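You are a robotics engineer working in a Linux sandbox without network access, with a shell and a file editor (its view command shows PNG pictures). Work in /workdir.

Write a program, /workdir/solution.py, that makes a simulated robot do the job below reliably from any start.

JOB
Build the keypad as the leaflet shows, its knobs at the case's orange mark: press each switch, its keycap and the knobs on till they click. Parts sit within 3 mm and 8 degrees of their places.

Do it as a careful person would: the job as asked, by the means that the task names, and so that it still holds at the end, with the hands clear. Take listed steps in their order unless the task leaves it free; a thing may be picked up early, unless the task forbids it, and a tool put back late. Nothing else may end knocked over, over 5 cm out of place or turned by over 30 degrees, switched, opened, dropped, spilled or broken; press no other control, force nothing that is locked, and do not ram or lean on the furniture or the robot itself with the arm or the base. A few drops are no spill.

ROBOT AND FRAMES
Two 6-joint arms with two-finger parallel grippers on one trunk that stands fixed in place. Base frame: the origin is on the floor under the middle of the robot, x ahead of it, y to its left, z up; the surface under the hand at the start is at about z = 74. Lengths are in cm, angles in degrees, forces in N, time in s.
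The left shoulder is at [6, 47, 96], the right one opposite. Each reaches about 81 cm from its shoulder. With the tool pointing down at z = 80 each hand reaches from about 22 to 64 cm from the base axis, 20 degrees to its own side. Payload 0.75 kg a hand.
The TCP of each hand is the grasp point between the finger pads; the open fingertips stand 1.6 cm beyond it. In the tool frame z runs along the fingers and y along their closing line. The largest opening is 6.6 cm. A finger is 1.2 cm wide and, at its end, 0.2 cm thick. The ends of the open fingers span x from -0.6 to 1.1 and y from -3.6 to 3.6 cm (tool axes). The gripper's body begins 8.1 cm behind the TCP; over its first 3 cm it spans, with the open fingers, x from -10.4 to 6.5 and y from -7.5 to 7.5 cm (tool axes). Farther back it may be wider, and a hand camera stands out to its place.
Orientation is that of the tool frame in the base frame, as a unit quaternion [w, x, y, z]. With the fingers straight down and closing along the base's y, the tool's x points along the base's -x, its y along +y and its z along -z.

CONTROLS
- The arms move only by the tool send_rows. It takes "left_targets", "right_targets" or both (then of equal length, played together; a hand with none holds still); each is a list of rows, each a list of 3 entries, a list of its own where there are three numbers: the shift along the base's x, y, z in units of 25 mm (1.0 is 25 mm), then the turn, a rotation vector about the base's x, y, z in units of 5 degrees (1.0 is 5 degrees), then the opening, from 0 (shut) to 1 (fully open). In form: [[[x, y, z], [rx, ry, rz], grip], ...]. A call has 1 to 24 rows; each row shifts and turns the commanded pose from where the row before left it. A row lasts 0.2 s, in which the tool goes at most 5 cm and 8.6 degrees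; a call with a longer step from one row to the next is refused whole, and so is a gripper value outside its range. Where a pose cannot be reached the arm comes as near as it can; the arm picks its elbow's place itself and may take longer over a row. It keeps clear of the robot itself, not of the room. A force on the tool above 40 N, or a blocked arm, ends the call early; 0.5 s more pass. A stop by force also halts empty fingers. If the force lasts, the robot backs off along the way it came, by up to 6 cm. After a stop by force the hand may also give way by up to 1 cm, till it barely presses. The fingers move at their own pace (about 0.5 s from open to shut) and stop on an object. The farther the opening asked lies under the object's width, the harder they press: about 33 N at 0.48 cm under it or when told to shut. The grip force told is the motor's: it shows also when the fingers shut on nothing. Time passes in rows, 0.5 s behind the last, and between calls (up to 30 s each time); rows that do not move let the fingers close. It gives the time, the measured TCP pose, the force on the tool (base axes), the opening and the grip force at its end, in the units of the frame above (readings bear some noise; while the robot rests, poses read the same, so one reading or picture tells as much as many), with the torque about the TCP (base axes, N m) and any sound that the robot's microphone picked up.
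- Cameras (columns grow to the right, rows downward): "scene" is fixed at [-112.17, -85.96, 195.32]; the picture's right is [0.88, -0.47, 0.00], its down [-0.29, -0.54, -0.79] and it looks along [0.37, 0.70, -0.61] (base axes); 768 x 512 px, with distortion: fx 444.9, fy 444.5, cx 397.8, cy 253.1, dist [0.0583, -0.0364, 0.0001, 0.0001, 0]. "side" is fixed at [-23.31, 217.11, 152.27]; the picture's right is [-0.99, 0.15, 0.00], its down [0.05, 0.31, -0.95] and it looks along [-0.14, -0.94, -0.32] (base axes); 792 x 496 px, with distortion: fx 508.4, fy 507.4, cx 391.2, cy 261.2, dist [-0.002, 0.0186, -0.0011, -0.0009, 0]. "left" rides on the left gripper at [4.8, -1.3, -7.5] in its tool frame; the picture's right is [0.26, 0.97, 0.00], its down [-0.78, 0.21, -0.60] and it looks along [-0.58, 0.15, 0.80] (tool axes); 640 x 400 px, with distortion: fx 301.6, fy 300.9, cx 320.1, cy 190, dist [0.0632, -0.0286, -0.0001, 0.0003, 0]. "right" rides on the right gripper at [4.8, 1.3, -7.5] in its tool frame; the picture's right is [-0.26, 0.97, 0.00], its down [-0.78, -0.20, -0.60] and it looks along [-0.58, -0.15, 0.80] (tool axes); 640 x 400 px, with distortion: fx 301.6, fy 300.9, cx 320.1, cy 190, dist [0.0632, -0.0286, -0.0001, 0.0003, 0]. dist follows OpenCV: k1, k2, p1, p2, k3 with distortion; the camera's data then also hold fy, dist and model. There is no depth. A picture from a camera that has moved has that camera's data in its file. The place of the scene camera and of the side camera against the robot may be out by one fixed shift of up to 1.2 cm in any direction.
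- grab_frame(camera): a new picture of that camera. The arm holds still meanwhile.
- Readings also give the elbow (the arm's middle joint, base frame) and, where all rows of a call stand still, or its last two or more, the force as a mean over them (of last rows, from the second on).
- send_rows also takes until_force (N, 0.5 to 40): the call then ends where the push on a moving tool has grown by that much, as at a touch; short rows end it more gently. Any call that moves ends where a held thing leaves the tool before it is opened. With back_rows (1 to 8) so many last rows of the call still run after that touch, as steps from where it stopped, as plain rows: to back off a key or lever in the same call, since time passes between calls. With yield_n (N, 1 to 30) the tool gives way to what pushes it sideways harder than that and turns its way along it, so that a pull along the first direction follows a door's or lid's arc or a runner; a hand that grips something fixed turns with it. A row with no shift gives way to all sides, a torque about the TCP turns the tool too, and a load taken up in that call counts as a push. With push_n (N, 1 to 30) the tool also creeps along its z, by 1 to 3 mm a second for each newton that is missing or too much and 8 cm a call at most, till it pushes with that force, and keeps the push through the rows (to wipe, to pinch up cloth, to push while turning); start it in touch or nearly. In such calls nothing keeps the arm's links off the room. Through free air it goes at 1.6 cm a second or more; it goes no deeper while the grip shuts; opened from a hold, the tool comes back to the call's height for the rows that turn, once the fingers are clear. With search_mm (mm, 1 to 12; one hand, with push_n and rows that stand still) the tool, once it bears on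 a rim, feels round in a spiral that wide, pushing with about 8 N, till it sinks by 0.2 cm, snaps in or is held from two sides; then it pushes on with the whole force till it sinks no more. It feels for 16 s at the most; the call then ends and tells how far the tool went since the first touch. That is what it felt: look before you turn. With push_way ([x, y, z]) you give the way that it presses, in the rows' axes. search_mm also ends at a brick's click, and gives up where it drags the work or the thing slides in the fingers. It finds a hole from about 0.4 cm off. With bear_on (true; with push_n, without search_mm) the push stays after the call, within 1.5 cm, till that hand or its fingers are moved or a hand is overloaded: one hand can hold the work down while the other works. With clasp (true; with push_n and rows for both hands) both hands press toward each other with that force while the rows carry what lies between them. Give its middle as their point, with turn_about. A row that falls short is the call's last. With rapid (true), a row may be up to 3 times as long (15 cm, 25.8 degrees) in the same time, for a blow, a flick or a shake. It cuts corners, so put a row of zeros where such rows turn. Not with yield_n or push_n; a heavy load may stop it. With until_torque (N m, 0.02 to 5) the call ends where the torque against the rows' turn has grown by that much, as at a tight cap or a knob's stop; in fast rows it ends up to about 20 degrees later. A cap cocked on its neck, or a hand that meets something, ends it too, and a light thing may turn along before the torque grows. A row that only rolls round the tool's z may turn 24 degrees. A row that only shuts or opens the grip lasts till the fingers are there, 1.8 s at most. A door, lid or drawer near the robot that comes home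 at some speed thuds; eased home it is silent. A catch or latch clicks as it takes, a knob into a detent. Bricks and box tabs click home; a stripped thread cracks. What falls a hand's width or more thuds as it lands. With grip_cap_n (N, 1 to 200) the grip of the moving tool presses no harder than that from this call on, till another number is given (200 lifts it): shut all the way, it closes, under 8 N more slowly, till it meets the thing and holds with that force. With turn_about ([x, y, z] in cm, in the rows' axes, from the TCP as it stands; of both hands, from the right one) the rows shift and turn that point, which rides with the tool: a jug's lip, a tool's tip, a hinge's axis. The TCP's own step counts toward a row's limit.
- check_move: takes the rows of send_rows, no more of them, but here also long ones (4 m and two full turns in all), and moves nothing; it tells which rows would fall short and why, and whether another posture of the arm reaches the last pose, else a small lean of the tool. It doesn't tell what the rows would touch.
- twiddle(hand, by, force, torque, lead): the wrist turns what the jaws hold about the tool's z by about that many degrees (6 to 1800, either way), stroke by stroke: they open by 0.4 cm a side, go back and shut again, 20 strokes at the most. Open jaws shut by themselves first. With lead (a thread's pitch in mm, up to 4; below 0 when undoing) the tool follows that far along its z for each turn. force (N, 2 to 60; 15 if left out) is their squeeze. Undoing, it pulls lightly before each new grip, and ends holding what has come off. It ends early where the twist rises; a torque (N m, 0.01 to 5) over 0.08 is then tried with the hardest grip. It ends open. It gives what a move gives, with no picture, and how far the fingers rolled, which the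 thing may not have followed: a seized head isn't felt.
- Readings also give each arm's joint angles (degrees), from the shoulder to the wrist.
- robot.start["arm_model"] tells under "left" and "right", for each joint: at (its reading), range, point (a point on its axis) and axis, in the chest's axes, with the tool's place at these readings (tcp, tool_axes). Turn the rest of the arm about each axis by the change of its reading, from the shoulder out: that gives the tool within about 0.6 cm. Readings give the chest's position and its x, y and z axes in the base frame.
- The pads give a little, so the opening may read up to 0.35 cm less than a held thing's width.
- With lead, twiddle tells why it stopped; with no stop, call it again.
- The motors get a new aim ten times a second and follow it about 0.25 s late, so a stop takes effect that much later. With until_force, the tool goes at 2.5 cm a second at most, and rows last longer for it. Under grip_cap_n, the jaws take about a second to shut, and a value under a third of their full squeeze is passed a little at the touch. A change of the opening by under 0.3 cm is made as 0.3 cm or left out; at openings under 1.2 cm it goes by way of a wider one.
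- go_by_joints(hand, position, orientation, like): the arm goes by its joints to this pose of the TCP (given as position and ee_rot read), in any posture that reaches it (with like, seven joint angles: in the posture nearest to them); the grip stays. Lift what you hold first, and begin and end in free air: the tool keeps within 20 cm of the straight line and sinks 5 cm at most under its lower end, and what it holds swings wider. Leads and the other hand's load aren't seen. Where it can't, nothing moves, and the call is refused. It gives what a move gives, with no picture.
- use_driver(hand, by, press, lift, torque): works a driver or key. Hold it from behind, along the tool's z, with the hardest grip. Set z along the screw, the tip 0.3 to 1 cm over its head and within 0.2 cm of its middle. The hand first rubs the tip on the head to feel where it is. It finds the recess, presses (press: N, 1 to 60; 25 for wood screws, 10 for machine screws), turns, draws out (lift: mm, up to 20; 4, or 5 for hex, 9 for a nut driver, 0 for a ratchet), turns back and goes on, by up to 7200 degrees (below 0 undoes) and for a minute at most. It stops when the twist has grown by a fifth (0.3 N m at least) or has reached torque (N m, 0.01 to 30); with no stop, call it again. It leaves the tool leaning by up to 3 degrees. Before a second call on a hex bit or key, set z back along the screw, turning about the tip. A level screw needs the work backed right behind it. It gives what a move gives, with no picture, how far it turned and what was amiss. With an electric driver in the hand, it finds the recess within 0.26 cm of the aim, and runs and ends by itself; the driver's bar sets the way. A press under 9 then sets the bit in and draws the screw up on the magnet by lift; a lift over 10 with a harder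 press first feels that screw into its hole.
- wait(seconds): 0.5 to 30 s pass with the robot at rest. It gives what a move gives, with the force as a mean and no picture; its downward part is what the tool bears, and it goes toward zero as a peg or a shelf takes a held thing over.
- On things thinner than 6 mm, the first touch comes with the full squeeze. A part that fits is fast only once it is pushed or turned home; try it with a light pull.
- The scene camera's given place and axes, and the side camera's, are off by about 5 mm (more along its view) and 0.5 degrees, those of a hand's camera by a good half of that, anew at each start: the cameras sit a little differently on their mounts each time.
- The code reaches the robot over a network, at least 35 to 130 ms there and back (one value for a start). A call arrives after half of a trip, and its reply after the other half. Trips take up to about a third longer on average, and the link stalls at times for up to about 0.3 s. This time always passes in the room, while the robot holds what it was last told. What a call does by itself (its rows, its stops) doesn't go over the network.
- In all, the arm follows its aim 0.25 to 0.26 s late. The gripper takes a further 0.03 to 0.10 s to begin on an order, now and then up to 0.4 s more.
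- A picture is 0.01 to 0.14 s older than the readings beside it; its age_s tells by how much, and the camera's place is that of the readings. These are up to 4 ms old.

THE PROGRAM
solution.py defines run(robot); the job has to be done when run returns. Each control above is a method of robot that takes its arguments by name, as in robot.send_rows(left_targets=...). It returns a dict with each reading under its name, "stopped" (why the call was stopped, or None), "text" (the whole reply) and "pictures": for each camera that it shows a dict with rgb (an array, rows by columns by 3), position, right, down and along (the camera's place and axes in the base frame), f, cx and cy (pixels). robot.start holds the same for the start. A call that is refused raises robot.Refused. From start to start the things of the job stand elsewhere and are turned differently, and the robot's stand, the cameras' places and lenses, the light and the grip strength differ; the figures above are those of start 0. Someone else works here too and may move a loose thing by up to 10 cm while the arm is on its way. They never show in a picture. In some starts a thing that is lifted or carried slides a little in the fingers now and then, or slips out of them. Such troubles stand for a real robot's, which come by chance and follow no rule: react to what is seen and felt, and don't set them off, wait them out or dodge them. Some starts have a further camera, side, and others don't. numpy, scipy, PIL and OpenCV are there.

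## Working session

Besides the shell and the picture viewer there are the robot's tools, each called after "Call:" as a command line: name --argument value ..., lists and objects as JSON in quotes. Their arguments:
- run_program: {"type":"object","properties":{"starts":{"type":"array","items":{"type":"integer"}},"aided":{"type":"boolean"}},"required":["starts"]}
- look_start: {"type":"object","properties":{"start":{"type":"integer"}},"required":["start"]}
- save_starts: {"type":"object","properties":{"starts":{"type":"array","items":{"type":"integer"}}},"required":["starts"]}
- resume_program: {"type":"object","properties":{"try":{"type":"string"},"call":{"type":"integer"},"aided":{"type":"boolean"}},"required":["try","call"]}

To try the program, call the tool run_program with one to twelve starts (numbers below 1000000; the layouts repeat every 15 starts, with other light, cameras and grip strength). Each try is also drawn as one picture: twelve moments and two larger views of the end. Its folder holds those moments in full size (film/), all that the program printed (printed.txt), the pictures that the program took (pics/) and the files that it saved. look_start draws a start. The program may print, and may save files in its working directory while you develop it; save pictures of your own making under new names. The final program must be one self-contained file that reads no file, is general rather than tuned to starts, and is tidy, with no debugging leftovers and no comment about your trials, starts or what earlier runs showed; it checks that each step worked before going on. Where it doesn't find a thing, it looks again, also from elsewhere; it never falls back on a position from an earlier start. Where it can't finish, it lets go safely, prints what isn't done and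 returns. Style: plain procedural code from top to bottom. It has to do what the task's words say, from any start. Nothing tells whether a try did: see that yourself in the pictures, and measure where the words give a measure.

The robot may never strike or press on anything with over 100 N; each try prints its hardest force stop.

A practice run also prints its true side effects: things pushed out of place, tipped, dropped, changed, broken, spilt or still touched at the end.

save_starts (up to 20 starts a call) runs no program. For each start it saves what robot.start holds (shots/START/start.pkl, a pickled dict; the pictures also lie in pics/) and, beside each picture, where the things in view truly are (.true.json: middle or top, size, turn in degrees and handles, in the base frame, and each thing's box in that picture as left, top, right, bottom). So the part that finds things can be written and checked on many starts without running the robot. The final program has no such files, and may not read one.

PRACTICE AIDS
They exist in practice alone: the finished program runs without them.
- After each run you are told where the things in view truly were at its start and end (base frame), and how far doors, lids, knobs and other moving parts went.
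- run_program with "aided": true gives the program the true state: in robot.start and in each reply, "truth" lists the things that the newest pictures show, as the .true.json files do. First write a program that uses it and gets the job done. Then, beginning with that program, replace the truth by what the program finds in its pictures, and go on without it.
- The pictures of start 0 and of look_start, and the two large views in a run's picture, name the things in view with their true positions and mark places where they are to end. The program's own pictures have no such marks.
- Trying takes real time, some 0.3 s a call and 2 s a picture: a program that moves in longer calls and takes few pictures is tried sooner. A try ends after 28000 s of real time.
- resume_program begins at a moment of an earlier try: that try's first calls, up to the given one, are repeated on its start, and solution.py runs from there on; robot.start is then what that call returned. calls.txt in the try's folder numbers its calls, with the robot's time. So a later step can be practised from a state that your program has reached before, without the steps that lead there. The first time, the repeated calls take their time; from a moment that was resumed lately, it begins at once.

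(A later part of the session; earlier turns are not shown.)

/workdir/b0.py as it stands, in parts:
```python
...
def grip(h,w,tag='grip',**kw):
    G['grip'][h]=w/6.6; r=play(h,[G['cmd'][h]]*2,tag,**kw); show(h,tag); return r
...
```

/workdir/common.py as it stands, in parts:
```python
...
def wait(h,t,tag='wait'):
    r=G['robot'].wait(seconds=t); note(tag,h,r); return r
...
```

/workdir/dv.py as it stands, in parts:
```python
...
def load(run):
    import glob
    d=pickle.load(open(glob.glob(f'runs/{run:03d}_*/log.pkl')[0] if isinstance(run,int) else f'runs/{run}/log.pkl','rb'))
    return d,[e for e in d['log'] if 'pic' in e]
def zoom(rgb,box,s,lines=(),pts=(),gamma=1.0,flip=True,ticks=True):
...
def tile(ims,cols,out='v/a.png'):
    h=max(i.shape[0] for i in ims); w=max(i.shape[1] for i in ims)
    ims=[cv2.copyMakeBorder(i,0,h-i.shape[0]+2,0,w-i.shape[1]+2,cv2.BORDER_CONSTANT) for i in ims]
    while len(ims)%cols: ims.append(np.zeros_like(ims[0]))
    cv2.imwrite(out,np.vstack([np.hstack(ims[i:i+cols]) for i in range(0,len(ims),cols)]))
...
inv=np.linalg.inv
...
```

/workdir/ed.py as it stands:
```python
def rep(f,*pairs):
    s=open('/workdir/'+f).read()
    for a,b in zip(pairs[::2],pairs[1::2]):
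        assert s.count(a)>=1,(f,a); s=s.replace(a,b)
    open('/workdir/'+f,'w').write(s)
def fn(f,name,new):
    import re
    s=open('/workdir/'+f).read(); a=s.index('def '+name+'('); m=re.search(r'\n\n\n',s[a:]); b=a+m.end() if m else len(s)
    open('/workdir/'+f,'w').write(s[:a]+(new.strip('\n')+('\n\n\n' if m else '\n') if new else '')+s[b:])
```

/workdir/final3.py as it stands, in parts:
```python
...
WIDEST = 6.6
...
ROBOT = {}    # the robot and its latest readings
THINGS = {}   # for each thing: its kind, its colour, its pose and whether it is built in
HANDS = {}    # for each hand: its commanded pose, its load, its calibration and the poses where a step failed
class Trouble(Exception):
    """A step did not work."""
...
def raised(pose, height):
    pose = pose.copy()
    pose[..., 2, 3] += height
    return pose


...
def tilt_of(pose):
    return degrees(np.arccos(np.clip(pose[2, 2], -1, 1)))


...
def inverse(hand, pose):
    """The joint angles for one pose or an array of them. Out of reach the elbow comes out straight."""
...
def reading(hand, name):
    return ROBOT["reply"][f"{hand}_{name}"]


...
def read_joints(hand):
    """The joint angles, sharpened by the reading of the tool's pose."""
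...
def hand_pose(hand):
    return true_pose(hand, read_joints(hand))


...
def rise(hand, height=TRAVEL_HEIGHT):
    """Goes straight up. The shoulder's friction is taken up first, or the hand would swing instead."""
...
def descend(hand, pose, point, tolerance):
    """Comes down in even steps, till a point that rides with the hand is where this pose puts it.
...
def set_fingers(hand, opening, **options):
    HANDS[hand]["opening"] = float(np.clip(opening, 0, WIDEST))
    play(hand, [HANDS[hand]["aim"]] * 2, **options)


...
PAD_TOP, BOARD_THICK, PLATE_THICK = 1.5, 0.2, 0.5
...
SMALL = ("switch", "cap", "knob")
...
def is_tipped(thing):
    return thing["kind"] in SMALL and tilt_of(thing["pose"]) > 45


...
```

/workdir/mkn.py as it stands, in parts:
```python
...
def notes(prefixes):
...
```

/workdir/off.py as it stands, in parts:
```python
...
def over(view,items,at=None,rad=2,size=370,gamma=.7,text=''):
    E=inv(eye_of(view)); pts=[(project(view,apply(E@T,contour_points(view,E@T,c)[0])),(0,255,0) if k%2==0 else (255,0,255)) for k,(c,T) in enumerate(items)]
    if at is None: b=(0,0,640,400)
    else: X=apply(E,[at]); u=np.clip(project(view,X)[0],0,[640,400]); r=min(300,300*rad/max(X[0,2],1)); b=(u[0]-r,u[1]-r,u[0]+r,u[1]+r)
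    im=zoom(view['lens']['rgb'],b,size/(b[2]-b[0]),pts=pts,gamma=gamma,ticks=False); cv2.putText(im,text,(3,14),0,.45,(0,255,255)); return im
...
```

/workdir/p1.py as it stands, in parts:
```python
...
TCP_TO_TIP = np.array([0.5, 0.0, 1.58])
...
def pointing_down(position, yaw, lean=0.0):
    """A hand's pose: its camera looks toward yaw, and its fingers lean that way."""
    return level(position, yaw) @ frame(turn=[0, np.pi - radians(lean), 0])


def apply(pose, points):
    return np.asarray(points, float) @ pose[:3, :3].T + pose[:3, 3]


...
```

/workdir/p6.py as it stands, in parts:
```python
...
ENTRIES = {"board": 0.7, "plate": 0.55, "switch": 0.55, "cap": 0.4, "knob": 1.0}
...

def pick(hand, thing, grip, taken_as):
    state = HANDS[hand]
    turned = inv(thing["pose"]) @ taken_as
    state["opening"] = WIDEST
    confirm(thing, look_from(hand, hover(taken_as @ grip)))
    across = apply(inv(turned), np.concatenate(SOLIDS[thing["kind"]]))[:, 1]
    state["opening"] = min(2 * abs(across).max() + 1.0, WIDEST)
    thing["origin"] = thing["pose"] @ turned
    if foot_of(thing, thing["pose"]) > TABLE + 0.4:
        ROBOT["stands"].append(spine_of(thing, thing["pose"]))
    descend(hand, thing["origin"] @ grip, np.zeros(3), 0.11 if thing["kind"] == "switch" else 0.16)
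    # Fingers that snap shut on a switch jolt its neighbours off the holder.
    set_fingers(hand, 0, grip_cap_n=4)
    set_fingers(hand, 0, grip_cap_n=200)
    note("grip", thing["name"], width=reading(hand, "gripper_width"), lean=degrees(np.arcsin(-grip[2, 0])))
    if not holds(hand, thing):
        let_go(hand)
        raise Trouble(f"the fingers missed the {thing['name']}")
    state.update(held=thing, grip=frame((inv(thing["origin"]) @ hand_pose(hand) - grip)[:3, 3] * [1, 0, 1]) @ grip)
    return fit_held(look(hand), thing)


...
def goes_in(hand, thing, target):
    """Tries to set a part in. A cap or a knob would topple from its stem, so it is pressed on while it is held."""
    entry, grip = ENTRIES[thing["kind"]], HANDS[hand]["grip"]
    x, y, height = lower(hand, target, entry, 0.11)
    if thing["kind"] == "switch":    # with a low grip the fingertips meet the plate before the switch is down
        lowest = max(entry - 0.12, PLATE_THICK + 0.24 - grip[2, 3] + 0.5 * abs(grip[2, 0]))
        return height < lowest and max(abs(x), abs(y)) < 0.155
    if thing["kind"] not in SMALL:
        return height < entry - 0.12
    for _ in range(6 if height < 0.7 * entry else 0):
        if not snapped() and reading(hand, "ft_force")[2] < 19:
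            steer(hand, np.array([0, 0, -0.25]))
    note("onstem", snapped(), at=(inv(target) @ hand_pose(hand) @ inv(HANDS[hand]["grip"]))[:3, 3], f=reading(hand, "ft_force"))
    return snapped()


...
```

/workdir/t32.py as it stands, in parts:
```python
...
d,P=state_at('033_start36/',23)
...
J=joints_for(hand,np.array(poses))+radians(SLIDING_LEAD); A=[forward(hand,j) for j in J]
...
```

View /workdir/v/a.png

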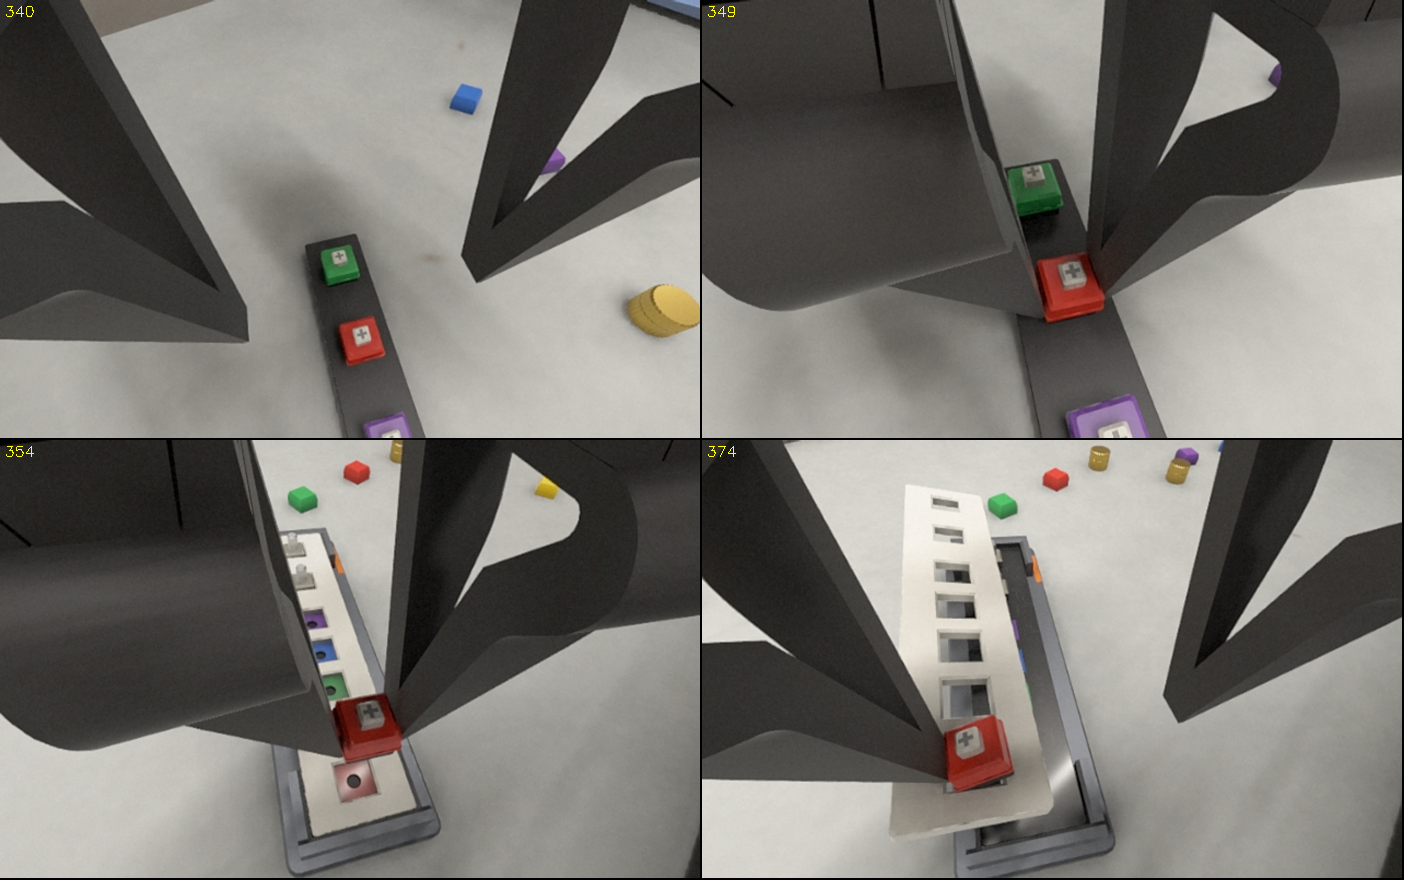

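```bash
cd /workdir && cat > /tmp/look.py <<'E'

def note(*a,**k): pass
def run(robot):
    r=robot.start
    print({k:v for k,v in r.items() if k.startswith('right') or k in('heard','stopped')})
    robot.grab_frame(camera='right')
    for pos,yaw,lean in (([29.5,13,80],-95,30),):
        aim=pointing_down(pos,yaw,lean)
        x, y, z, w = Rotation.from_matrix(aim[:3, :3]).as_quat()
        robot.go_by_joints(hand='left', position=(apply(aim, -TCP_TO_TIP)+[0,8,3]).tolist(), orientation=[w, x, y, z], like=list(r['left_joint angles']))
        robot.wait(seconds=.5); robot.grab_frame(camera='left')
E
cat p1.py /tmp/look.py > solution.py; cat runs/055_start169/pics/354_right.json; ls runs/055_start169/film
```

```text
{"position": [26.42, 8.63, 90.06], "right": [0.7331, 0.6759, -0.0752], "down": [0.6033, -0.5954, 0.5305], "along": [0.3139, -0.4343, -0.8443], "f": 301.6, "cx": 320.1, "cy": 190.0, "fy": 300.9, "dist": [0.0632, -0.0286, -0.0001, 0.0003, 0], "model": "radial", "age_s": 0.047}00_0s.png
01_53s.png
02_103s.png
03_170s.png
04_268s.png
05_421s.png
06_582s.png
07_757s.png
08_940s.png
09_1163s.png
10_1433s.png
11_1760s.png
```

Call:
resume_program --try "055_start169" --call 323 --aided true

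```text
start 169: the program ran to its end; ended at 544 s after 4 calls; force stops 0; side effects: pad plate is still touched; pad switch red is still touched; picture: runs/056_start169/film.png
truly, at the start (base frame, cm): keypad case middle [53.2, 1.1, 75.1], turned -19.0 degrees; keypad board middle [48.3, 23.0, 76.7], turned -123.0 degrees; switch plate middle [55.0, 18.7, 76.0], turned -123.0 degrees; red key switch middle [59.7, -30.2, 75.6], turned -117.0 degrees; green key switch middle [58.1, -33.4, 75.6], turned -117.0 degrees; red keycap middle [48.5, -16.0, 74.5], turned -86.0 degrees; green keycap middle [48.0, -9.1, 74.5], turned 176.0 degrees; blue keycap middle [41.8, -38.0, 74.5], turned -159.0 degrees; purple keycap middle [43.2, -31.1, 74.5], turned -116.0 degrees; brass knob middle [48.4, -22.3, 74.8], turned -108.0 degrees; brass knob middle [41.7, -26.6, 74.8], turned -143.0 degrees; plate rest middle [51.6, 20.8, 74.9], turned -123.0 degrees; switch holder middle [61.3, -27.0, 74.4], turned -117.0 degrees
truly, at the end (base frame, cm): keypad case middle [35.1, 1.1, 75.1], turned -31.0 degrees; keypad board middle [35.1, 1.1, 76.4], turned -31.0 degrees; switch plate middle [35.1, 1.1, 75.9], turned -31.0 degrees; red key switch middle [28.6, 4.8, 76.8], turned -31.0 degrees; green key switch middle [57.8, -33.3, 75.6], turned -118.0 degrees; red keycap middle [48.5, -16.0, 74.5], turned -86.0 degrees; green keycap middle [48.0, -9.1, 74.5], turned 176.0 degrees; purple keycap middle [43.2, -31.1, 74.5], turned -116.0 degrees; brass knob middle [48.4, -22.3, 74.8], turned -108.0 degrees; brass knob middle [41.7, -26.6, 74.8], turned -143.0 degrees; plate rest middle [51.6, 20.8, 74.9], turned -123.0 degrees; gold thumb nut middle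 [46.0, 60.0, 74.6], turned -90.0 degrees; lithium cell middle [53.8, 57.3, 77.6], turned -90.0 degrees
{'stopped': None, 'right_position': [28.88, 4.81, 77.98], 'right_ee_rot': [-0.048, 0.281, 0.958, -0.02], 'right_ft_force': [-0.1, -0.6, 9.7], 'right_torque': [-0.44, 0.14, 0.03], 'right_gripper_width': 1.45, 'right_gripper_force': 28.8, 'right_joint angles': [64.4, 59.5, 0.0, 46.4, 5.2, 77.3, 95.7], 'right_elbow': [18.49, -20.98, 106.1], "right joints allow a turn about the tool's z of": [80.0, -270.0]}
```

```bash
cd /workdir && ls runs/056_start169/pics; python - <<'E'
import glob,cv2
from dv import zoom,tile
ims=[]
for f in sorted(glob.glob('runs/056_start169/pics/*.png'))[-2:]:
    im=cv2.imread(f)[...,::-1].copy()
    ims.append(zoom(im,(0,0,640,400),1.1,gamma=.75,ticks=False)); ims.append(zoom(im,(260,200,420,300),4.4,gamma=.6,ticks=False))
tile(ims,2)
E
```

```text
369_right.json
369_right.png
372_left.json
372_left.png
```

View /workdir/v/a.png

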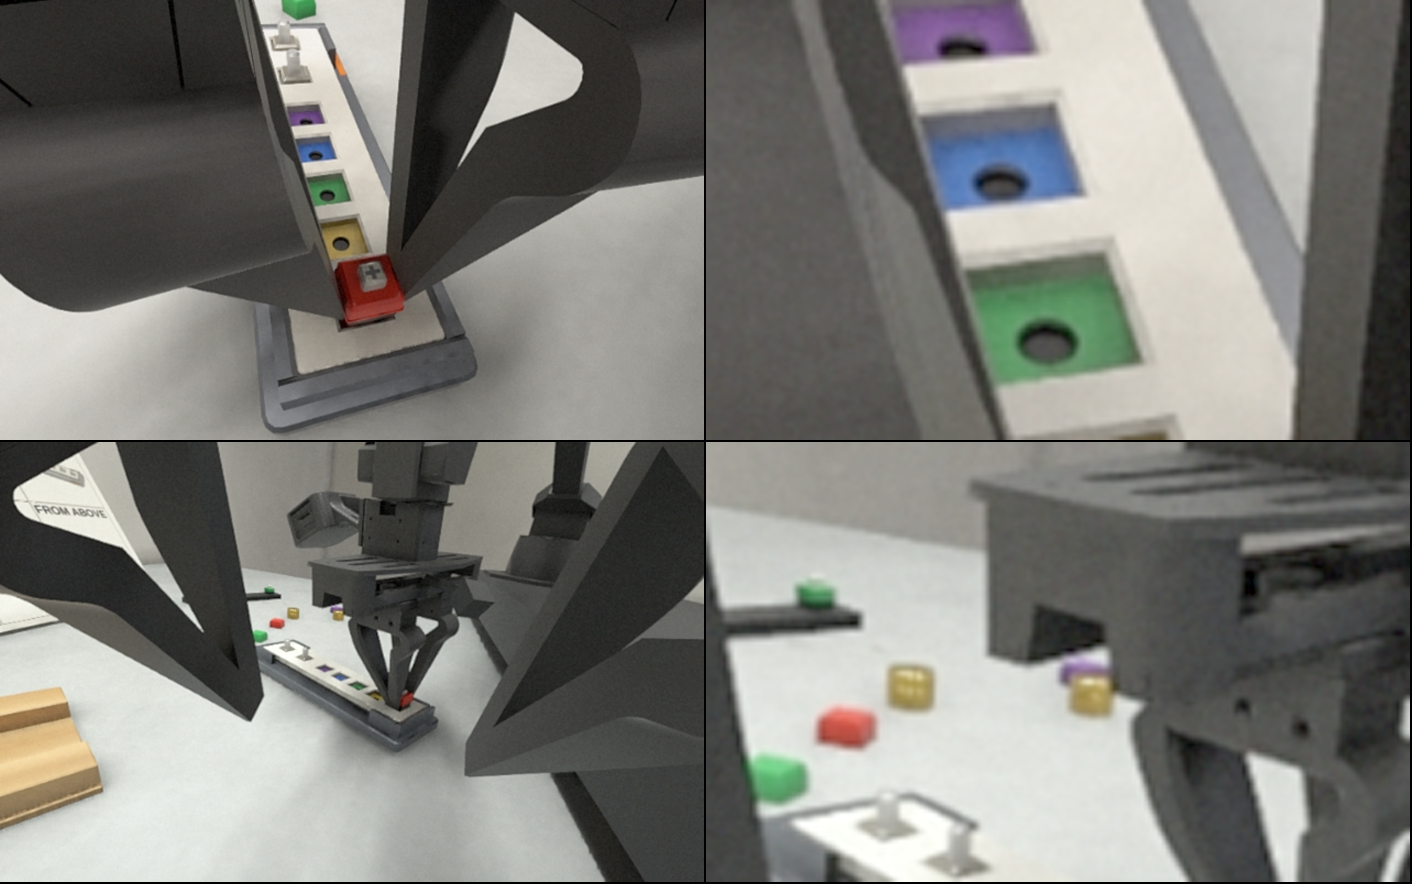

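```bash
cd /workdir && python t66.py 045 047 048 049 051 052; python - <<'E'
import glob,cv2,numpy as np
np.set_printoptions(precision=2,suppress=True,linewidth=200)
R=np.load('/tmp/gz.npy'); low=R[:,8]-.5*abs(np.sin(np.radians(R[:,1]))); print(np.percentile(low,[0,2,10,25,50,75,90,98,100]))
m=R[:,14]>.5; print(np.percentile(low[m],[0,2,10,25,50,75,90,98,100]),np.percentile(R[m,14],[0,10,50,90,100])); print(np.percentile(low[~m],[0,2,10,25,50,75,90,98,100]))
for a,b in((0,.3),(.3,.4),(.4,.5),(.5,.6),(.6,.7),(.7,1)):
    k=(low>=a)&(low<b); print(a,b,k.sum(),np.percentile(R[k,13],[10,50,90]) if k.any() else '')
from dv import zoom,tile
ims=[]
for f,b in zip(sorted(glob.glob('runs/056_start169/pics/*.png'))+['runs/055_start169/pics/374_right.png','runs/055_start169/pics/349_right.png'],((280,220,400,310),(320,205,400,265),(180,235,300,325),(280,220,400,310))):
    im=cv2.imread(f)[...,::-1].copy()
    ims.append(zoom(im,b,600/(b[2]-b[0]),gamma=.55,ticks=False))
tile(ims,2)
E
```

```text
start lean upper elbow plan z_desc z_closed z_fit1 z_fit2 x0 x1 x2 roll height base
[[ 75.   -21.    71.3   39.25   0.88   0.84   0.49   0.48   0.5    0.11   0.17   0.18   1.16   0.39   0.9 ]
 [ 76.    -3.    62.49  54.19   0.73   0.52   0.38   0.36   0.34  -0.05  -0.07  -0.09   4.9    0.19   0.9 ]
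 [ 79.    -9.    66.43  46.46   0.78   0.77   0.4    0.39   0.39  -0.04  -0.06  -0.06   3.08   0.12   0.9 ]
 [ 82.   -24.    73.32  36.28   0.9    0.75   0.35   0.36   0.39  -0.12  -0.14  -0.13  -0.04   0.56   0.9 ]
 [ 84.    -6.    66.44  46.41   0.75   0.79   0.34   0.32   0.32   0.19   0.13   0.12  -0.77   0.45   0.9 ]
 [ 85.   -15.    67.52  45.57   0.83   0.74   0.43   0.4    0.4   -0.06  -0.14  -0.15  -0.67   0.19   0.9 ]
 [ 85.   -18.    68.91  43.19   0.85   0.84   0.52   0.51   0.51  -0.13  -0.12  -0.15   2.82   0.17   0.9 ]
 [ 87.    -9.    67.28  44.88   0.78   0.78   0.38   0.36   0.4    0.08   0.08   0.22   2.13   0.43   0.9 ]
 [ 87.   -21.    68.04  45.61   0.88   0.86   0.51   0.51   0.52  -0.15  -0.16  -0.14   2.65   0.18   0.9 ]
 [ 88.   -12.    67.67  44.81   0.8    0.74   0.48   0.45   0.45   0.06   0.06   0.08  -3.63   0.12   0.9 ]
 [ 97.   -24.    72.32  37.97   0.9    0.89   0.51   0.52   0.53  -0.11  -0.11  -0.11  -6.12   0.39   0.9 ]
 [ 97.   -33.    73.24  39.27   0.97   0.85   0.64   0.61   0.6   -0.09  -0.08  -0.05  -7.64   0.38   0.9 ]
 [ 62.   -15.    69.26  42.     0.83   0.94   0.49   0.47   0.46   0.13   0.23   0.24   0.57   0.36   0.9 ]
 [ 66.   -24.    70.79  41.18   0.9    0.7    0.49   0.49   0.52  -0.02  -0.08  -0.08   0.73   0.31   0.9 ]
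 [ 69.    -6.    66.33  46.57   0.75   0.72   0.39   0.37   0.37   0.14   0.16   0.16   1.38   0.28   0.9 ]
 [118.   -15.    68.32  44.31   0.83   0.71   0.4    0.37   0.36  -0.08  -0.11  -0.1   -1.65   0.38   0.9 ]
 [118.   -12.    68.1   43.99   0.8    0.71   0.46   0.42   0.42   0.16   0.05   0.06  -0.7    0.28   0.9 ]
 [118.   -21.    69.13  43.95   0.88   0.94   0.52   0.51   0.52   0.01   0.09   0.08  -2.57   0.36   0.9 ]
 [119.    -9.    67.33  44.68   0.78   0.68   0.36   0.34   0.36  -0.14  -0.08  -0.08  -3.93   0.34   0.9 ]
 [120.   -24.    69.57  43.59   0.9    0.83   0.46   0.46   0.48   0.09   0.16   0.15  -4.52   0.36   0.9 ]
 [121.     0.    61.36  56.47   0.7    0.69   0.34   0.33   0.34   0.15   0.17   0.17   0.98   0.34   0.9 ]
 [122.   -15.    69.59  41.54   0.83   0.87   0.42   0.39   0.41   0.13   0.16   0.18  -0.17   0.29   0.9 ]
 [123.   -27.    74.44  34.4    0.93   0.74   0.54   0.54   0.56  -0.01   0.02  -0.     3.84   0.38   0.9 ]
 [123.    -6.    65.44  48.16   0.75   0.66   0.44   0.41   0.41   0.12   0.19   0.19   2.88   0.21   0.9 ]
 [124.   -24.    71.55  39.52   0.9    0.91   0.46   0.45   0.45   0.23   0.2    0.19  -6.41   0.47   0.9 ]
 [124.    -9.    65.93  47.67   0.78   0.81   0.41   0.39   0.4    0.09   0.09   0.09  -3.04   0.32   0.9 ]
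 [126.   -27.    71.38  41.     0.93   0.93   0.54   0.55   0.58  -0.16  -0.14  -0.13  -0.95   0.35   0.9 ]
 [124.   -24.    71.32  40.18   0.9    0.84   0.42   0.42   0.44   0.14   0.16   0.16  -3.07   0.5    0.9 ]
 [131.   -18.    69.3   42.78   0.85   0.62   0.49   0.48   0.47   0.1    0.11   0.11   4.38   0.36   0.9 ]
 [132.   -33.    75.53  34.38   0.97   1.06   0.61   0.59   0.59   0.07   0.09   0.09  -0.85   0.37   0.9 ]
 [132.    -9.    67.1   45.31   0.78   0.84   0.37   0.36   0.38  -0.11  -0.14  -0.14  -0.68   0.23   0.9 ]
 [132.   -27.    70.9   41.97   0.93   0.69   0.43   0.41   0.42   0.03   0.06   0.05  -2.53   0.47   0.9 ]
 [133.   -12.    68.5   43.13   0.8    0.91   0.47   0.47   0.46   0.13   0.13   0.06  -0.33   0.3    0.9 ]
 [122.    18.    70.97  38.97   0.85   0.87   0.4    0.39   0.43  -0.2   -0.2   -0.04   0.11   0.48   0.9 ]
 [123.   -30.    73.4   37.68   0.95   0.83   0.57   0.54   0.54   0.1    0.16   0.15  -5.82   0.45   0.9 ]
 [129.    12.    72.43  36.19   0.8    0.87   0.39   0.39   0.39   0.12   0.12   0.12   0.     0.32   0.2 ]
 [134.    -6.    68.39  42.51   0.75   0.7    0.27   0.24   0.24   0.08  -0.03  -0.04  -5.93   0.35   0.9 ]
 [121.    -5.    71.06  39.84   0.74   0.69   0.35   0.33   0.33   0.38   0.46   0.44  -3.75   0.3    0.24]
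 [121.     0.    62.75  55.22   0.7    0.65   0.34   0.37   0.37   0.13   0.12   0.13  -0.36   0.18   0.2 ]
 [124.    -3.    64.21  50.63   0.73   0.73   0.36   0.34   0.38   0.1    0.14   0.16  -2.04   0.28   0.9 ]
 [130.   -12.    65.94  47.93   0.8    0.86   0.49   0.46   0.47  -0.17  -0.15  -0.15   0.64   0.17   0.9 ]
 [132.   -15.    67.58  45.59   0.83   0.64   0.26   0.25   0.25   0.18   0.31   0.31   6.72   0.6    0.9 ]
 [133.   -15.    68.07  44.67   0.83   0.72   0.42   0.41   0.4    0.08   0.1    0.1   -1.41   0.33   0.9 ]
 [133.   -24.    70.87  41.27   0.9    0.96   0.48   0.47   0.49   0.14   0.18   0.18  -5.88   0.34   0.9 ]
 [133.   -18.    67.19  47.25   0.85   0.77   0.38   0.38   0.37   0.19   0.12   0.17  -1.49   0.47   0.9 ]]
-40 -20 92 [-0.01 -0.16 -0.18 -0.16] [0.11 0.18 0.18 0.18] [ 0.01 -0.   -0.  ] [0.07 0.15 0.19 0.33 0.39]
-20 -10 66 [ 0.01 -0.21 -0.23 -0.23] [0.1  0.14 0.14 0.13] [0.02 0.02 0.02] [0.03 0.1  0.17 0.25 0.33]
-10 10 88 [ 0.01 -0.21 -0.21 -0.2 ] [0.08 0.12 0.12 0.13] [0.02 0.02 0.02] [0.05 0.1  0.15 0.23 0.35]
10 20 10 [ 0.03 -0.21 -0.21 -0.2 ] [0.09 0.13 0.13 0.12] [-0.    0.01  0.02] [0.06 0.09 0.11 0.18 0.34]
20 50 3 [-0.03 -0.2  -0.19 -0.19] [0.14 0.04 0.05 0.06] [0.11 0.16 0.16] [0.15 0.2  0.25 0.33 0.41]
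[0.12 0.23 0.32 0.4  0.5  0.59 0.71 0.82 1.11]
[0.12 0.22 0.32 0.39 0.49 0.6  0.73 0.83 1.11] [0.9 0.9 0.9 0.9 0.9]
[0.28 0.29 0.4  0.48 0.53 0.57 0.63 0.71 0.83]
0 0.3 20 [0.28 0.37 0.5 ]
0.3 0.4 43 [0.17 0.3  0.38]
0.4 0.5 64 [0.07 0.17 0.32]
0.5 0.6 70 [0.03 0.12 0.38]
0.6 0.7 34 [0.03 0.12 0.29]
0.7 1 27 [-0.02  0.12  0.27]
```

View /workdir/v/a.png

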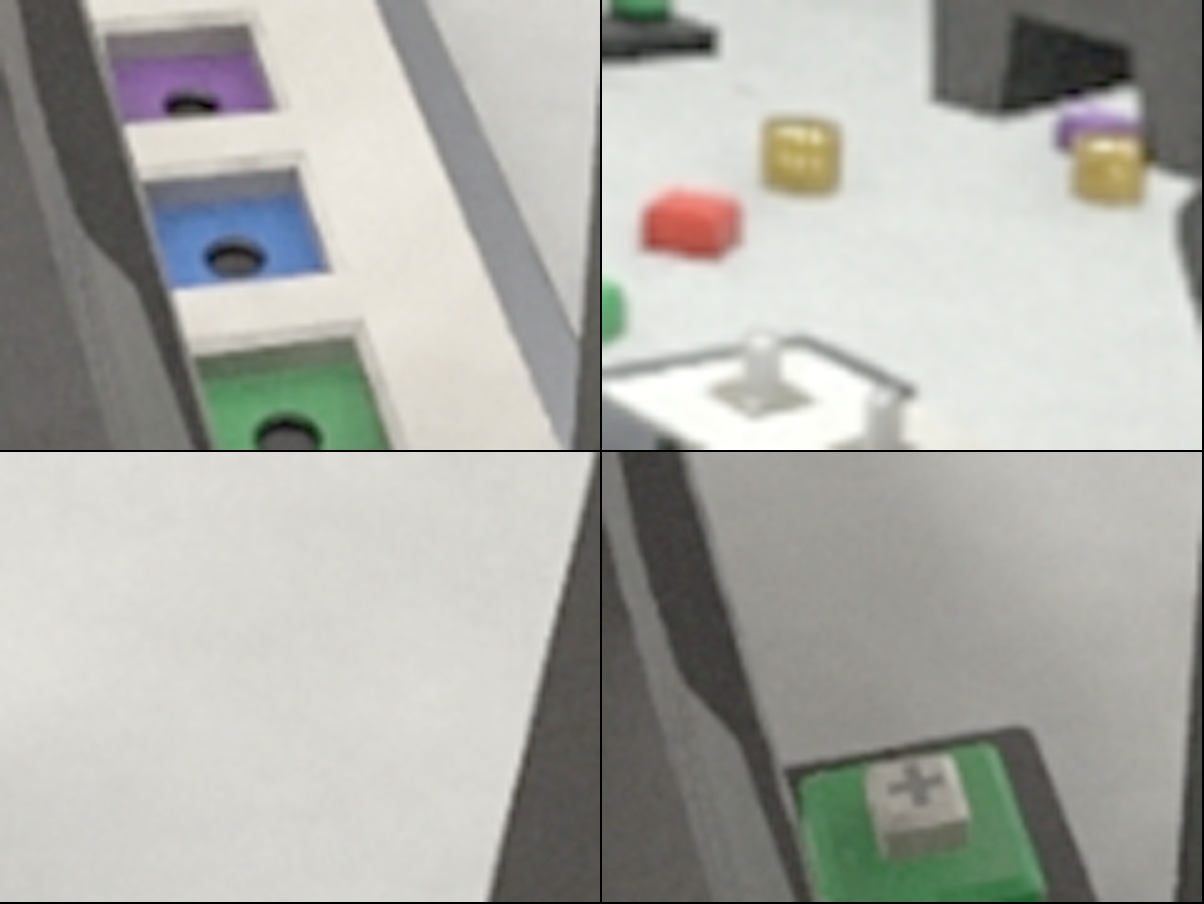

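```bash
cd /workdir && cat > t75.py <<'E'
from off import *
import copy,mkn
R=[]
for run,d in mkn.notes(sys.argv[1:]):
    N=d['notes']; L=d['log']
    for i,n in enumerate(N):
        if n['a'][0]!='grip' or N[i+1]['a'][0]!='held': continue
        H,T=copy.deepcopy(N[i+1]['state']); HANDS.update(H); THINGS.update(T)
        h=[h for h in H if H[h]['held']][0]; th=H[h]['held']
        if tilt_of(th['origin'])>5: continue
        zs=[];J=[];F=[]
        for e in L[n['n']-3:n['n']+1]: ROBOT['reply']=e['r']; zs.append(hand_pose(h)[2,3]); J.append(degrees(read_joints(h))); F.append(reading(h,'ft_force')[2])
        lead=degrees(inverse(h,L[n['n']-3]['cmd'][h]))-J[0]
        ROBOT['reply']=L[n['n']-3]['r']; P=inv(th['origin'])@hand_pose(h)
        R.append((th['kind'],np.r_[np.diff(zs),J[2]-J[0],lead,F[0],F[2],abs(P[1,3])]))
for k in('switch','cap','knob','board','plate'):
    A=np.array([r[1] for r in R if r[0]==k]); print(k,len(A)); print(A.mean(0)); print(A.std(0))
A=np.array([r[1] for r in R if r[0]=='switch']); print(np.corrcoef(A.T)[0]); print(A[np.argsort(A[:,0])][::12])
E
python t75.py 045 047 048 049 051 052
```

```text
switch 277
[-0.19 -0.01 -0.   -0.01  0.17  0.08 -0.06 -0.22  0.07 -0.01 -1.24 -0.25 -0.    0.67 -0.01  4.34  4.31  0.04]
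[0.14 0.03 0.01 0.05 0.13 0.28 0.22 0.28 0.27 0.09 0.18 0.28 0.19 0.32 0.3  0.6  1.16 0.03]
cap 244
[-0.1  -0.   -0.   -0.01  0.09  0.07  0.02 -0.16 -0.02 -0.01 -1.28 -0.13 -0.01  0.76  0.05  4.59  5.9   0.04]
[0.07 0.01 0.   0.08 0.11 0.22 0.22 0.23 0.27 0.09 0.15 0.28 0.16 0.29 0.24 0.85 1.53 0.03]
knob 103
[-0.14 -0.   -0.   -0.02  0.15  0.06  0.03 -0.14 -0.07 -0.02 -1.28 -0.14  0.02  0.86  0.01  4.51  5.32  0.04]
[0.09 0.01 0.   0.06 0.11 0.16 0.19 0.2  0.24 0.09 0.16 0.26 0.22 0.27 0.33 0.56 1.4  0.03]
board 69
[-0.14 -0.    0.    0.02  0.11  0.14 -0.06 -0.22  0.06  0.03 -1.28 -0.06 -0.05  0.89 -0.02  4.67  5.46  0.04]
[0.07 0.01 0.   0.07 0.08 0.13 0.18 0.2  0.22 0.1  0.14 0.19 0.17 0.28 0.21 0.66 1.4  0.03]
plate 64
[-0.18 -0.   -0.    0.    0.15  0.1  -0.02 -0.15  0.02  0.01 -1.18 -0.24 -0.03  0.83 -0.08  4.38  4.98  0.05]
[0.11 0.01 0.   0.05 0.14 0.25 0.15 0.24 0.17 0.08 0.17 0.24 0.14 0.26 0.25 0.67 1.44 0.04]
[ 1.    0.06 -0.   -0.06 -0.41 -0.5   0.05  0.06  0.    0.04 -0.41 -0.01 -0.   -0.34 -0.03  0.32  0.17  0.08]
[[-0.6  -0.    0.   -0.02  0.32  0.55  0.07 -0.67 -0.29 -0.09 -1.23 -0.04  0.02  0.52  0.13  3.4   2.7   0.03]
 [-0.42  0.    0.   -0.03  0.04  0.78 -0.12 -0.69  0.19 -0.18 -1.35  0.36 -0.02  0.18 -0.04  4.2   4.1   0.01]
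 [-0.39 -0.    0.    0.01  0.34  0.08 -0.1  -0.23  0.31 -0.12 -1.12 -0.44  0.06  0.92 -0.26  3.7   4.9   0.06]
 [-0.36 -0.01  0.   -0.02  0.29  0.2  -0.02 -0.39 -0.    0.12 -1.2  -0.07 -0.14  0.6   0.27  4.5   6.    0.02]
 [-0.32 -0.01  0.01 -0.04  0.37 -0.04  0.18 -0.02 -0.24 -0.06 -1.04 -0.35 -0.11  0.75  0.05  3.5   6.9   0.04]
 [-0.3  -0.01  0.   -0.08  0.17  0.28  0.12 -0.41 -0.09 -0.09 -1.25 -0.44  0.32  0.9  -0.46  4.4   3.    0.01]
 [-0.29 -0.02 -0.    0.03  0.34 -0.08 -0.39 -0.    0.29 -0.02 -1.02 -0.51 -0.17  0.91  0.08  4.2   5.5   0.02]
 [-0.27 -0.01 -0.01  0.    0.24  0.03  0.17  0.02  0.4   0.01 -1.16 -0.08  0.17  0.34  0.22  4.5   3.8   0.03]
 [-0.25 -0.01 -0.   -0.03  0.09  0.39  0.3  -0.68 -0.39 -0.05 -1.51  0.16  0.38  0.51 -0.29  4.3   4.    0.05]
 [-0.23 -0.01 -0.   -0.04  0.1   0.31  0.02 -0.49 -0.08 -0.18 -1.26 -0.32  0.07  0.77 -0.14  5.1   4.4   0.02]
 [-0.21 -0.    0.   -0.05  0.08  0.42  0.42 -0.86 -0.59  0.   -1.32  0.31 -0.08  0.    0.12  4.3   4.3   0.04]
 [-0.2  -0.02  0.   -0.01  0.19 -0.01  0.11  0.    0.01  0.02 -1.07 -0.6   0.34  1.1  -0.47  4.5   5.3   0.05]
 [-0.18 -0.03 -0.   -0.05  0.13  0.19 -0.07 -0.42 -0.17 -0.27 -1.23 -0.75  0.56  1.4  -0.54  3.9   5.4   0.01]
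 [-0.16  0.    0.    0.03  0.23 -0.09 -0.39 -0.09  0.29  0.09 -1.18 -0.3   0.14  0.54 -0.29  4.1   5.6   0.01]
 [-0.14 -0.01 -0.   -0.03  0.11  0.08  0.1  -0.22  0.02 -0.15 -1.52  0.08  0.23  0.69 -0.44  4.1   3.4   0.06]
 [-0.12 -0.    0.   -0.01  0.07  0.13 -0.1  -0.16 -0.01 -0.12 -1.12 -0.4   0.1   0.95 -0.22  4.1   4.4   0.1 ]
 [-0.11  0.    0.    0.01  0.03  0.19 -0.35 -0.2   0.55 -0.02 -1.12 -0.35 -0.13  1.02  0.18  4.2   5.7   0.05]
 [-0.08 -0.01  0.01 -0.05  0.12  0.03 -0.01 -0.49 -0.11 -0.08 -1.18 -0.29 -0.12  0.37 -0.08  5.3   3.8   0.01]
 [-0.06  0.26 -0.01 -0.03 -0.05 -0.01  0.09 -0.73 -0.09  0.09 -1.48 -0.04 -0.07 -0.1   0.32  4.9   4.1   0.03]
 [-0.05 -0.02  0.    0.04  0.1   0.02 -0.32 -0.38  0.47 -0.07 -1.19 -0.07 -0.08  0.16  0.31  4.6   6.2   0.06]
 [-0.04 -0.02  0.    0.09  0.02  0.08 -0.09 -0.19  0.11  0.17 -1.11 -0.3  -0.05  0.88  0.04  3.8   6.3   0.04]
 [ 0.   -0.   -0.   -0.07  0.33 -0.67  0.21  0.23 -0.11 -0.12 -1.42 -0.57  0.22  0.77 -0.05  4.1   2.9   0.  ]
 [ 0.05 -0.01 -0.   -0.03  0.3  -0.66  0.08  0.25  0.3  -0.08 -1.47 -0.22 -0.08  0.24  0.12  5.4   3.4   0.07]
 [ 0.22 -0.01 -0.01  0.05  0.25 -0.62  0.43 -0.24 -0.27  0.18 -1.2  -0.45 -0.13 -0.01  0.4   5.8   3.6   0.  ]]
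```

```bash
cd /workdir && cat > t76.py <<'E'
from off import *
import copy,mkn
R=[]
for run,d in mkn.notes(sys.argv[1:]):
    N=d['notes']; L=d['log']
    for i,n in enumerate(N):
        if n['a'][0]!='grip' or 'switch' not in n['a'][1]: continue
        H,T=copy.deepcopy(n['state']); HANDS.update(H); THINGS.update(T); th=T[n['a'][1]]
        if tilt_of(th['origin'])>25: continue
        h='left' if 'left_targets' in L[n['n']-1]['kw'] else 'right'
        ROBOT['reply']=L[n['n']-1]['r']; g=inv(th['origin'])@hand_pose(h); low=g[2,3]-.5*abs(g[2,0])
        j=next(j for j in range(i,len(N)) if N[j]['a'][0] in('sunk','TROUBLE'))
        out=N[j]['a'][1][:45] if N[j]['a'][0]=='TROUBLE' else ''
        d2=N[i+2]['k']['d'] if N[i+2]['a'][0]=='held' else np.zeros(6)
        R.append((low,n['k']['lean'],n['k']['width'],g[0,3],d2[4],run,out))
R.sort()
for r in R[-16:]: print(np.array(r[:5]),r[5:])
print()
for r in R:
    if r[6] and 'dropped' not in r[6]: print(np.array(r[:5]),r[5:])
E
python t76.py 043 045 047 048 049 051 052
```

```text
[  0.8  -21.     1.34  -0.1    0.  ] ('051_start120', 'dropped switch')
[  0.8  -33.     1.58   0.14  -0.15] ('049_start127', '')
[ 0.8  -3.    1.34  0.01 -0.03] ('048_start114', '')
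[ 0.81 -7.    1.34 -0.04  0.1 ] ('051_start131', '')
[  0.81 -32.64   1.44   0.1    0.  ] ('051_start126', 'dropped switch')
[  0.82 -32.64   1.46   0.13  -0.95] ('049_start127', '')
[  0.82 -21.     1.33  -0.11  -0.8 ] ('045_start78', '')
[  0.82 -30.     1.35   0.09   0.6 ] ('045_start85', '')
[  0.83 -30.     1.4   -0.22  -0.48] ('049_start128', '')
[  0.86 -33.     1.34  -0.23  -0.58] ('048_start117', '')
[  0.87 -33.     1.34   0.07   0.  ] ('052_start127', 'stopped in row 18 (left hand): the held thing')
[  0.88 -33.     1.34  -0.15  -0.31] ('049_start117', '')
[  0.89 -30.     1.33  -0.06   0.  ] ('051_start128', 'dropped switch')
[  0.95 -24.     1.33   0.14   0.  ] ('051_start126', 'dropped switch')
[  0.96 -33.     1.33   0.33  -0.17] ('045_start82', '')
[  1.13 -32.64   1.34   0.15  -1.25] ('045_start82', '')

[  0.22 -15.     1.44   0.13   0.  ] ('048_start124', "the right hand can't reach that far")
[ 0.49 -3.    1.44  0.11  0.  ] ('048_start124', "the right hand can't reach that far")
[  0.53 -30.     1.46  -0.08  -0.28] ('043_start67', 'row 2 steps farther than a row can; nothing m')
[  0.59 -30.     1.46   0.01   0.  ] ('043_start68', 'the right hand was stopped')
[ 0.59 -6.    1.44 -0.09  0.  ] ('045_start89', 'the right hand was stopped')
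[0.63 0.   1.45 0.02 0.16] ('052_start121', 'stopped in row 3 (right hand): the held thing')
[  0.66 -21.     1.42  -0.09   0.  ] ('043_start68', 'the right hand was stopped')
[0.66 8.   1.45 0.06 0.  ] ('052_start121', 'stopped in row 4 (left hand): the held thing ')
[  0.66 -30.     1.42   0.01   0.  ] ('051_start120', 'stopped in row 15 (right hand): the held thin')
[ 0.67  0.    1.44 -0.17  0.  ] ('048_start124', 'stopped in row 18 (right hand): the held thin')
[  0.87 -33.     1.34   0.07   0.  ] ('052_start127', 'stopped in row 18 (left hand): the held thing')
```

```bash
cd /workdir && python - <<'E'
from ed import *
rep('p6.py','''def pick(hand, thing, grip, taken_as):
''','''def close_on(hand, thing, grip, opening):
    """Comes down round a thing and shuts the fingers, gently at first, or they would jolt its neighbours over.
    The hand settles meanwhile. Tips that end too low on a switch could wedge in the plate, so they take it anew."""
    is_switch = thing["kind"] == "switch"
    for allowance in (0, 0.12, 0.24, 0.36):
        HANDS[hand]["opening"] = opening
        descend(hand, raised(thing["origin"] @ grip, allowance), np.zeros(3), 0.11 if is_switch else 0.16)
        set_fingers(hand, 0, grip_cap_n=4)
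        tips = apply(inv(thing["origin"]) @ hand_pose(hand), [[-0.5, 0, 0], [0.5, 0, 0]])
        note("tips", thing["name"], allowance, low=tips[:, 2].min())
        if not is_switch or is_tipped(thing) or tips[:, 2].min() > 0.35:
            return set_fingers(hand, 0, grip_cap_n=200)
        set_fingers(hand, opening, grip_cap_n=200)
        rise(hand)
    raise Trouble(f"the fingers get no good hold of the {thing['name']}")


def pick(hand, thing, grip, taken_as):
''','''    state["opening"] = min(2 * abs(across).max() + 1.0, WIDEST)
''','','''    descend(hand, thing["origin"] @ grip, np.zeros(3), 0.11 if thing["kind"] == "switch" else 0.16)
    # Fingers that snap shut on a switch jolt its neighbours off the holder.
    set_fingers(hand, 0, grip_cap_n=4)
    set_fingers(hand, 0, grip_cap_n=200)
''','''    close_on(hand, thing, grip, min(2 * abs(across).max() + 1.0, WIDEST))
''','''    entry, grip = ENTRIES[thing["kind"]], HANDS[hand]["grip"]
''','''    entry = ENTRIES[thing["kind"]]
''','''    if thing["kind"] == "switch":    # with a low grip the fingertips meet the plate before the switch is down
        lowest = max(entry - 0.12, PLATE_THICK + 0.24 - grip[2, 3] + 0.5 * abs(grip[2, 0]))
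        return height < lowest and max(abs(x), abs(y)) < 0.155
    if thing["kind"] not in SMALL:
        return height < entry - 0.12
''','''    if thing["kind"] == "switch" and height > 0.25 and max(abs(x), abs(y)) > 0.155:
        return False    # let go there, it would cock on the hole's rim
    if thing["kind"] not in ("cap", "knob"):
        return height < entry - 0.12
''')
E
grep -n "def close_on" -A42 p6.py; cat > t77.py <<'E'
from off import *
import copy,mkn
for kind in('cap','knob'):
  R=[]
  for run,d in mkn.notes(sys.argv[1:]):
    N=d['notes']; L=d['log']
    for i,n in enumerate(N):
        if n['a'][0]!='grip' or kind not in n['a'][1]: continue
        H,T=copy.deepcopy(n['state']); HANDS.update(H); THINGS.update(T); th=T[n['a'][1]]
        if tilt_of(th['origin'])>25: continue
        h='left' if 'left_targets' in L[n['n']-1]['kw'] else 'right'
        ROBOT['reply']=L[n['n']-1]['r']; g=inv(th['origin'])@hand_pose(h); low=g[2,3]-.5*abs(g[2,0])
        j=next(j for j in range(i,len(N)) if N[j]['a'][0] in('sunk','TROUBLE'))
        out=N[j]['a'][1][:45] if N[j]['a'][0]=='TROUBLE' else ''
        R.append((low,n['k']['lean'],n['k']['width'],g[0,3],run,out))
  print(kind,len(R),np.percentile([r[0] for r in R],[0,2,10,50,90,98,100]))
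  for r in sorted(R):
    if r[5] and 'dropped' not in r[5]: print(np.array(r[:4]),r[4:])
E
python t77.py 043 045 047 048 049 051 052
```

```text
56:def close_on(hand, thing, grip, opening):
57-    """Comes down round a thing and shuts the fingers, gently at first, or they would jolt its neighbours over.
58-    The hand settles meanwhile. Tips that end too low on a switch could wedge in the plate, so they take it anew."""
59-    is_switch = thing["kind"] == "switch"
60-    for allowance in (0, 0.12, 0.24, 0.36):
61-        HANDS[hand]["opening"] = opening
62-        descend(hand, raised(thing["origin"] @ grip, allowance), np.zeros(3), 0.11 if is_switch else 0.16)
63-        set_fingers(hand, 0, grip_cap_n=4)
64-        tips = apply(inv(thing["origin"]) @ hand_pose(hand), [[-0.5, 0, 0], [0.5, 0, 0]])
65-        note("tips", thing["name"], allowance, low=tips[:, 2].min())
66-        if not is_switch or is_tipped(thing) or tips[:, 2].min() > 0.35:
67-            return set_fingers(hand, 0, grip_cap_n=200)
68-        set_fingers(hand, opening, grip_cap_n=200)
69-        rise(hand)
70-    raise Trouble(f"the fingers get no good hold of the {thing['name']}")
71-
72-
73-def pick(hand, thing, grip, taken_as):
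74-    state = HANDS[hand]
75-    turned = inv(thing["pose"]) @ taken_as
76-    state["opening"] = WIDEST
77-    confirm(thing, look_from(hand, hover(taken_as @ grip)))
78-    across = apply(inv(turned), np.concatenate(SOLIDS[thing["kind"]]))[:, 1]
79-    thing["origin"] = thing["pose"] @ turned
80-    if foot_of(thing, thing["pose"]) > TABLE + 0.4:
81-        ROBOT["stands"].append(spine_of(thing, thing["pose"]))
82-    close_on(hand, thing, grip, min(2 * abs(across).max() + 1.0, WIDEST))
83-    note("grip", thing["name"], width=reading(hand, "gripper_width"), lean=degrees(np.arcsin(-grip[2, 0])))
84-    if not holds(hand, thing):
85-        let_go(hand)
86-        raise Trouble(f"the fingers missed the {thing['name']}")
87-    state.update(held=thing, grip=frame((inv(thing["origin"]) @ hand_pose(hand) - grip)[:3, 3] * [1, 0, 1]) @ grip)
88-    return fit_held(look(hand), thing)
89-
90-
91-def let_go(hand, room=1.4):
92-    """The arm eases off first: fingers that open while they bear on the case would drag it along."""
93-    HANDS[hand].update(held=None, load=[])
94-    push(hand, read_joints(hand), -3, 3)
95-    set_fingers(hand, reading(hand, "gripper_width") + room)
96-    rise(hand)
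97-    set_fingers(hand, WIDEST)
98-
cap 292 [-0.03  0.04  0.08  0.15  0.26  0.36  0.47]
[  0.08 -12.     0.    -0.09] ('043_start66', 'the fingers missed the green cap')
[ 0.14 -9.    0.    0.05] ('045_start88', 'the fingers missed the yellow cap')
knob 118 [0.08 0.12 0.2  0.37 0.47 0.58 0.62]
[  0.34 -30.     1.9    0.11] ('052_start155', 'stopped in row 9 (right hand): the held thing')
[  0.42 -21.     1.9   -0.04] ('052_start155', 'stopped in row 12 (right hand): the held thin')
```

```bash
cd /workdir && sh mk && df -h . | tail -1 && du -sh runs
```

```text
/dev/vda        252G   23G   59G  28% /
20G	runs
```

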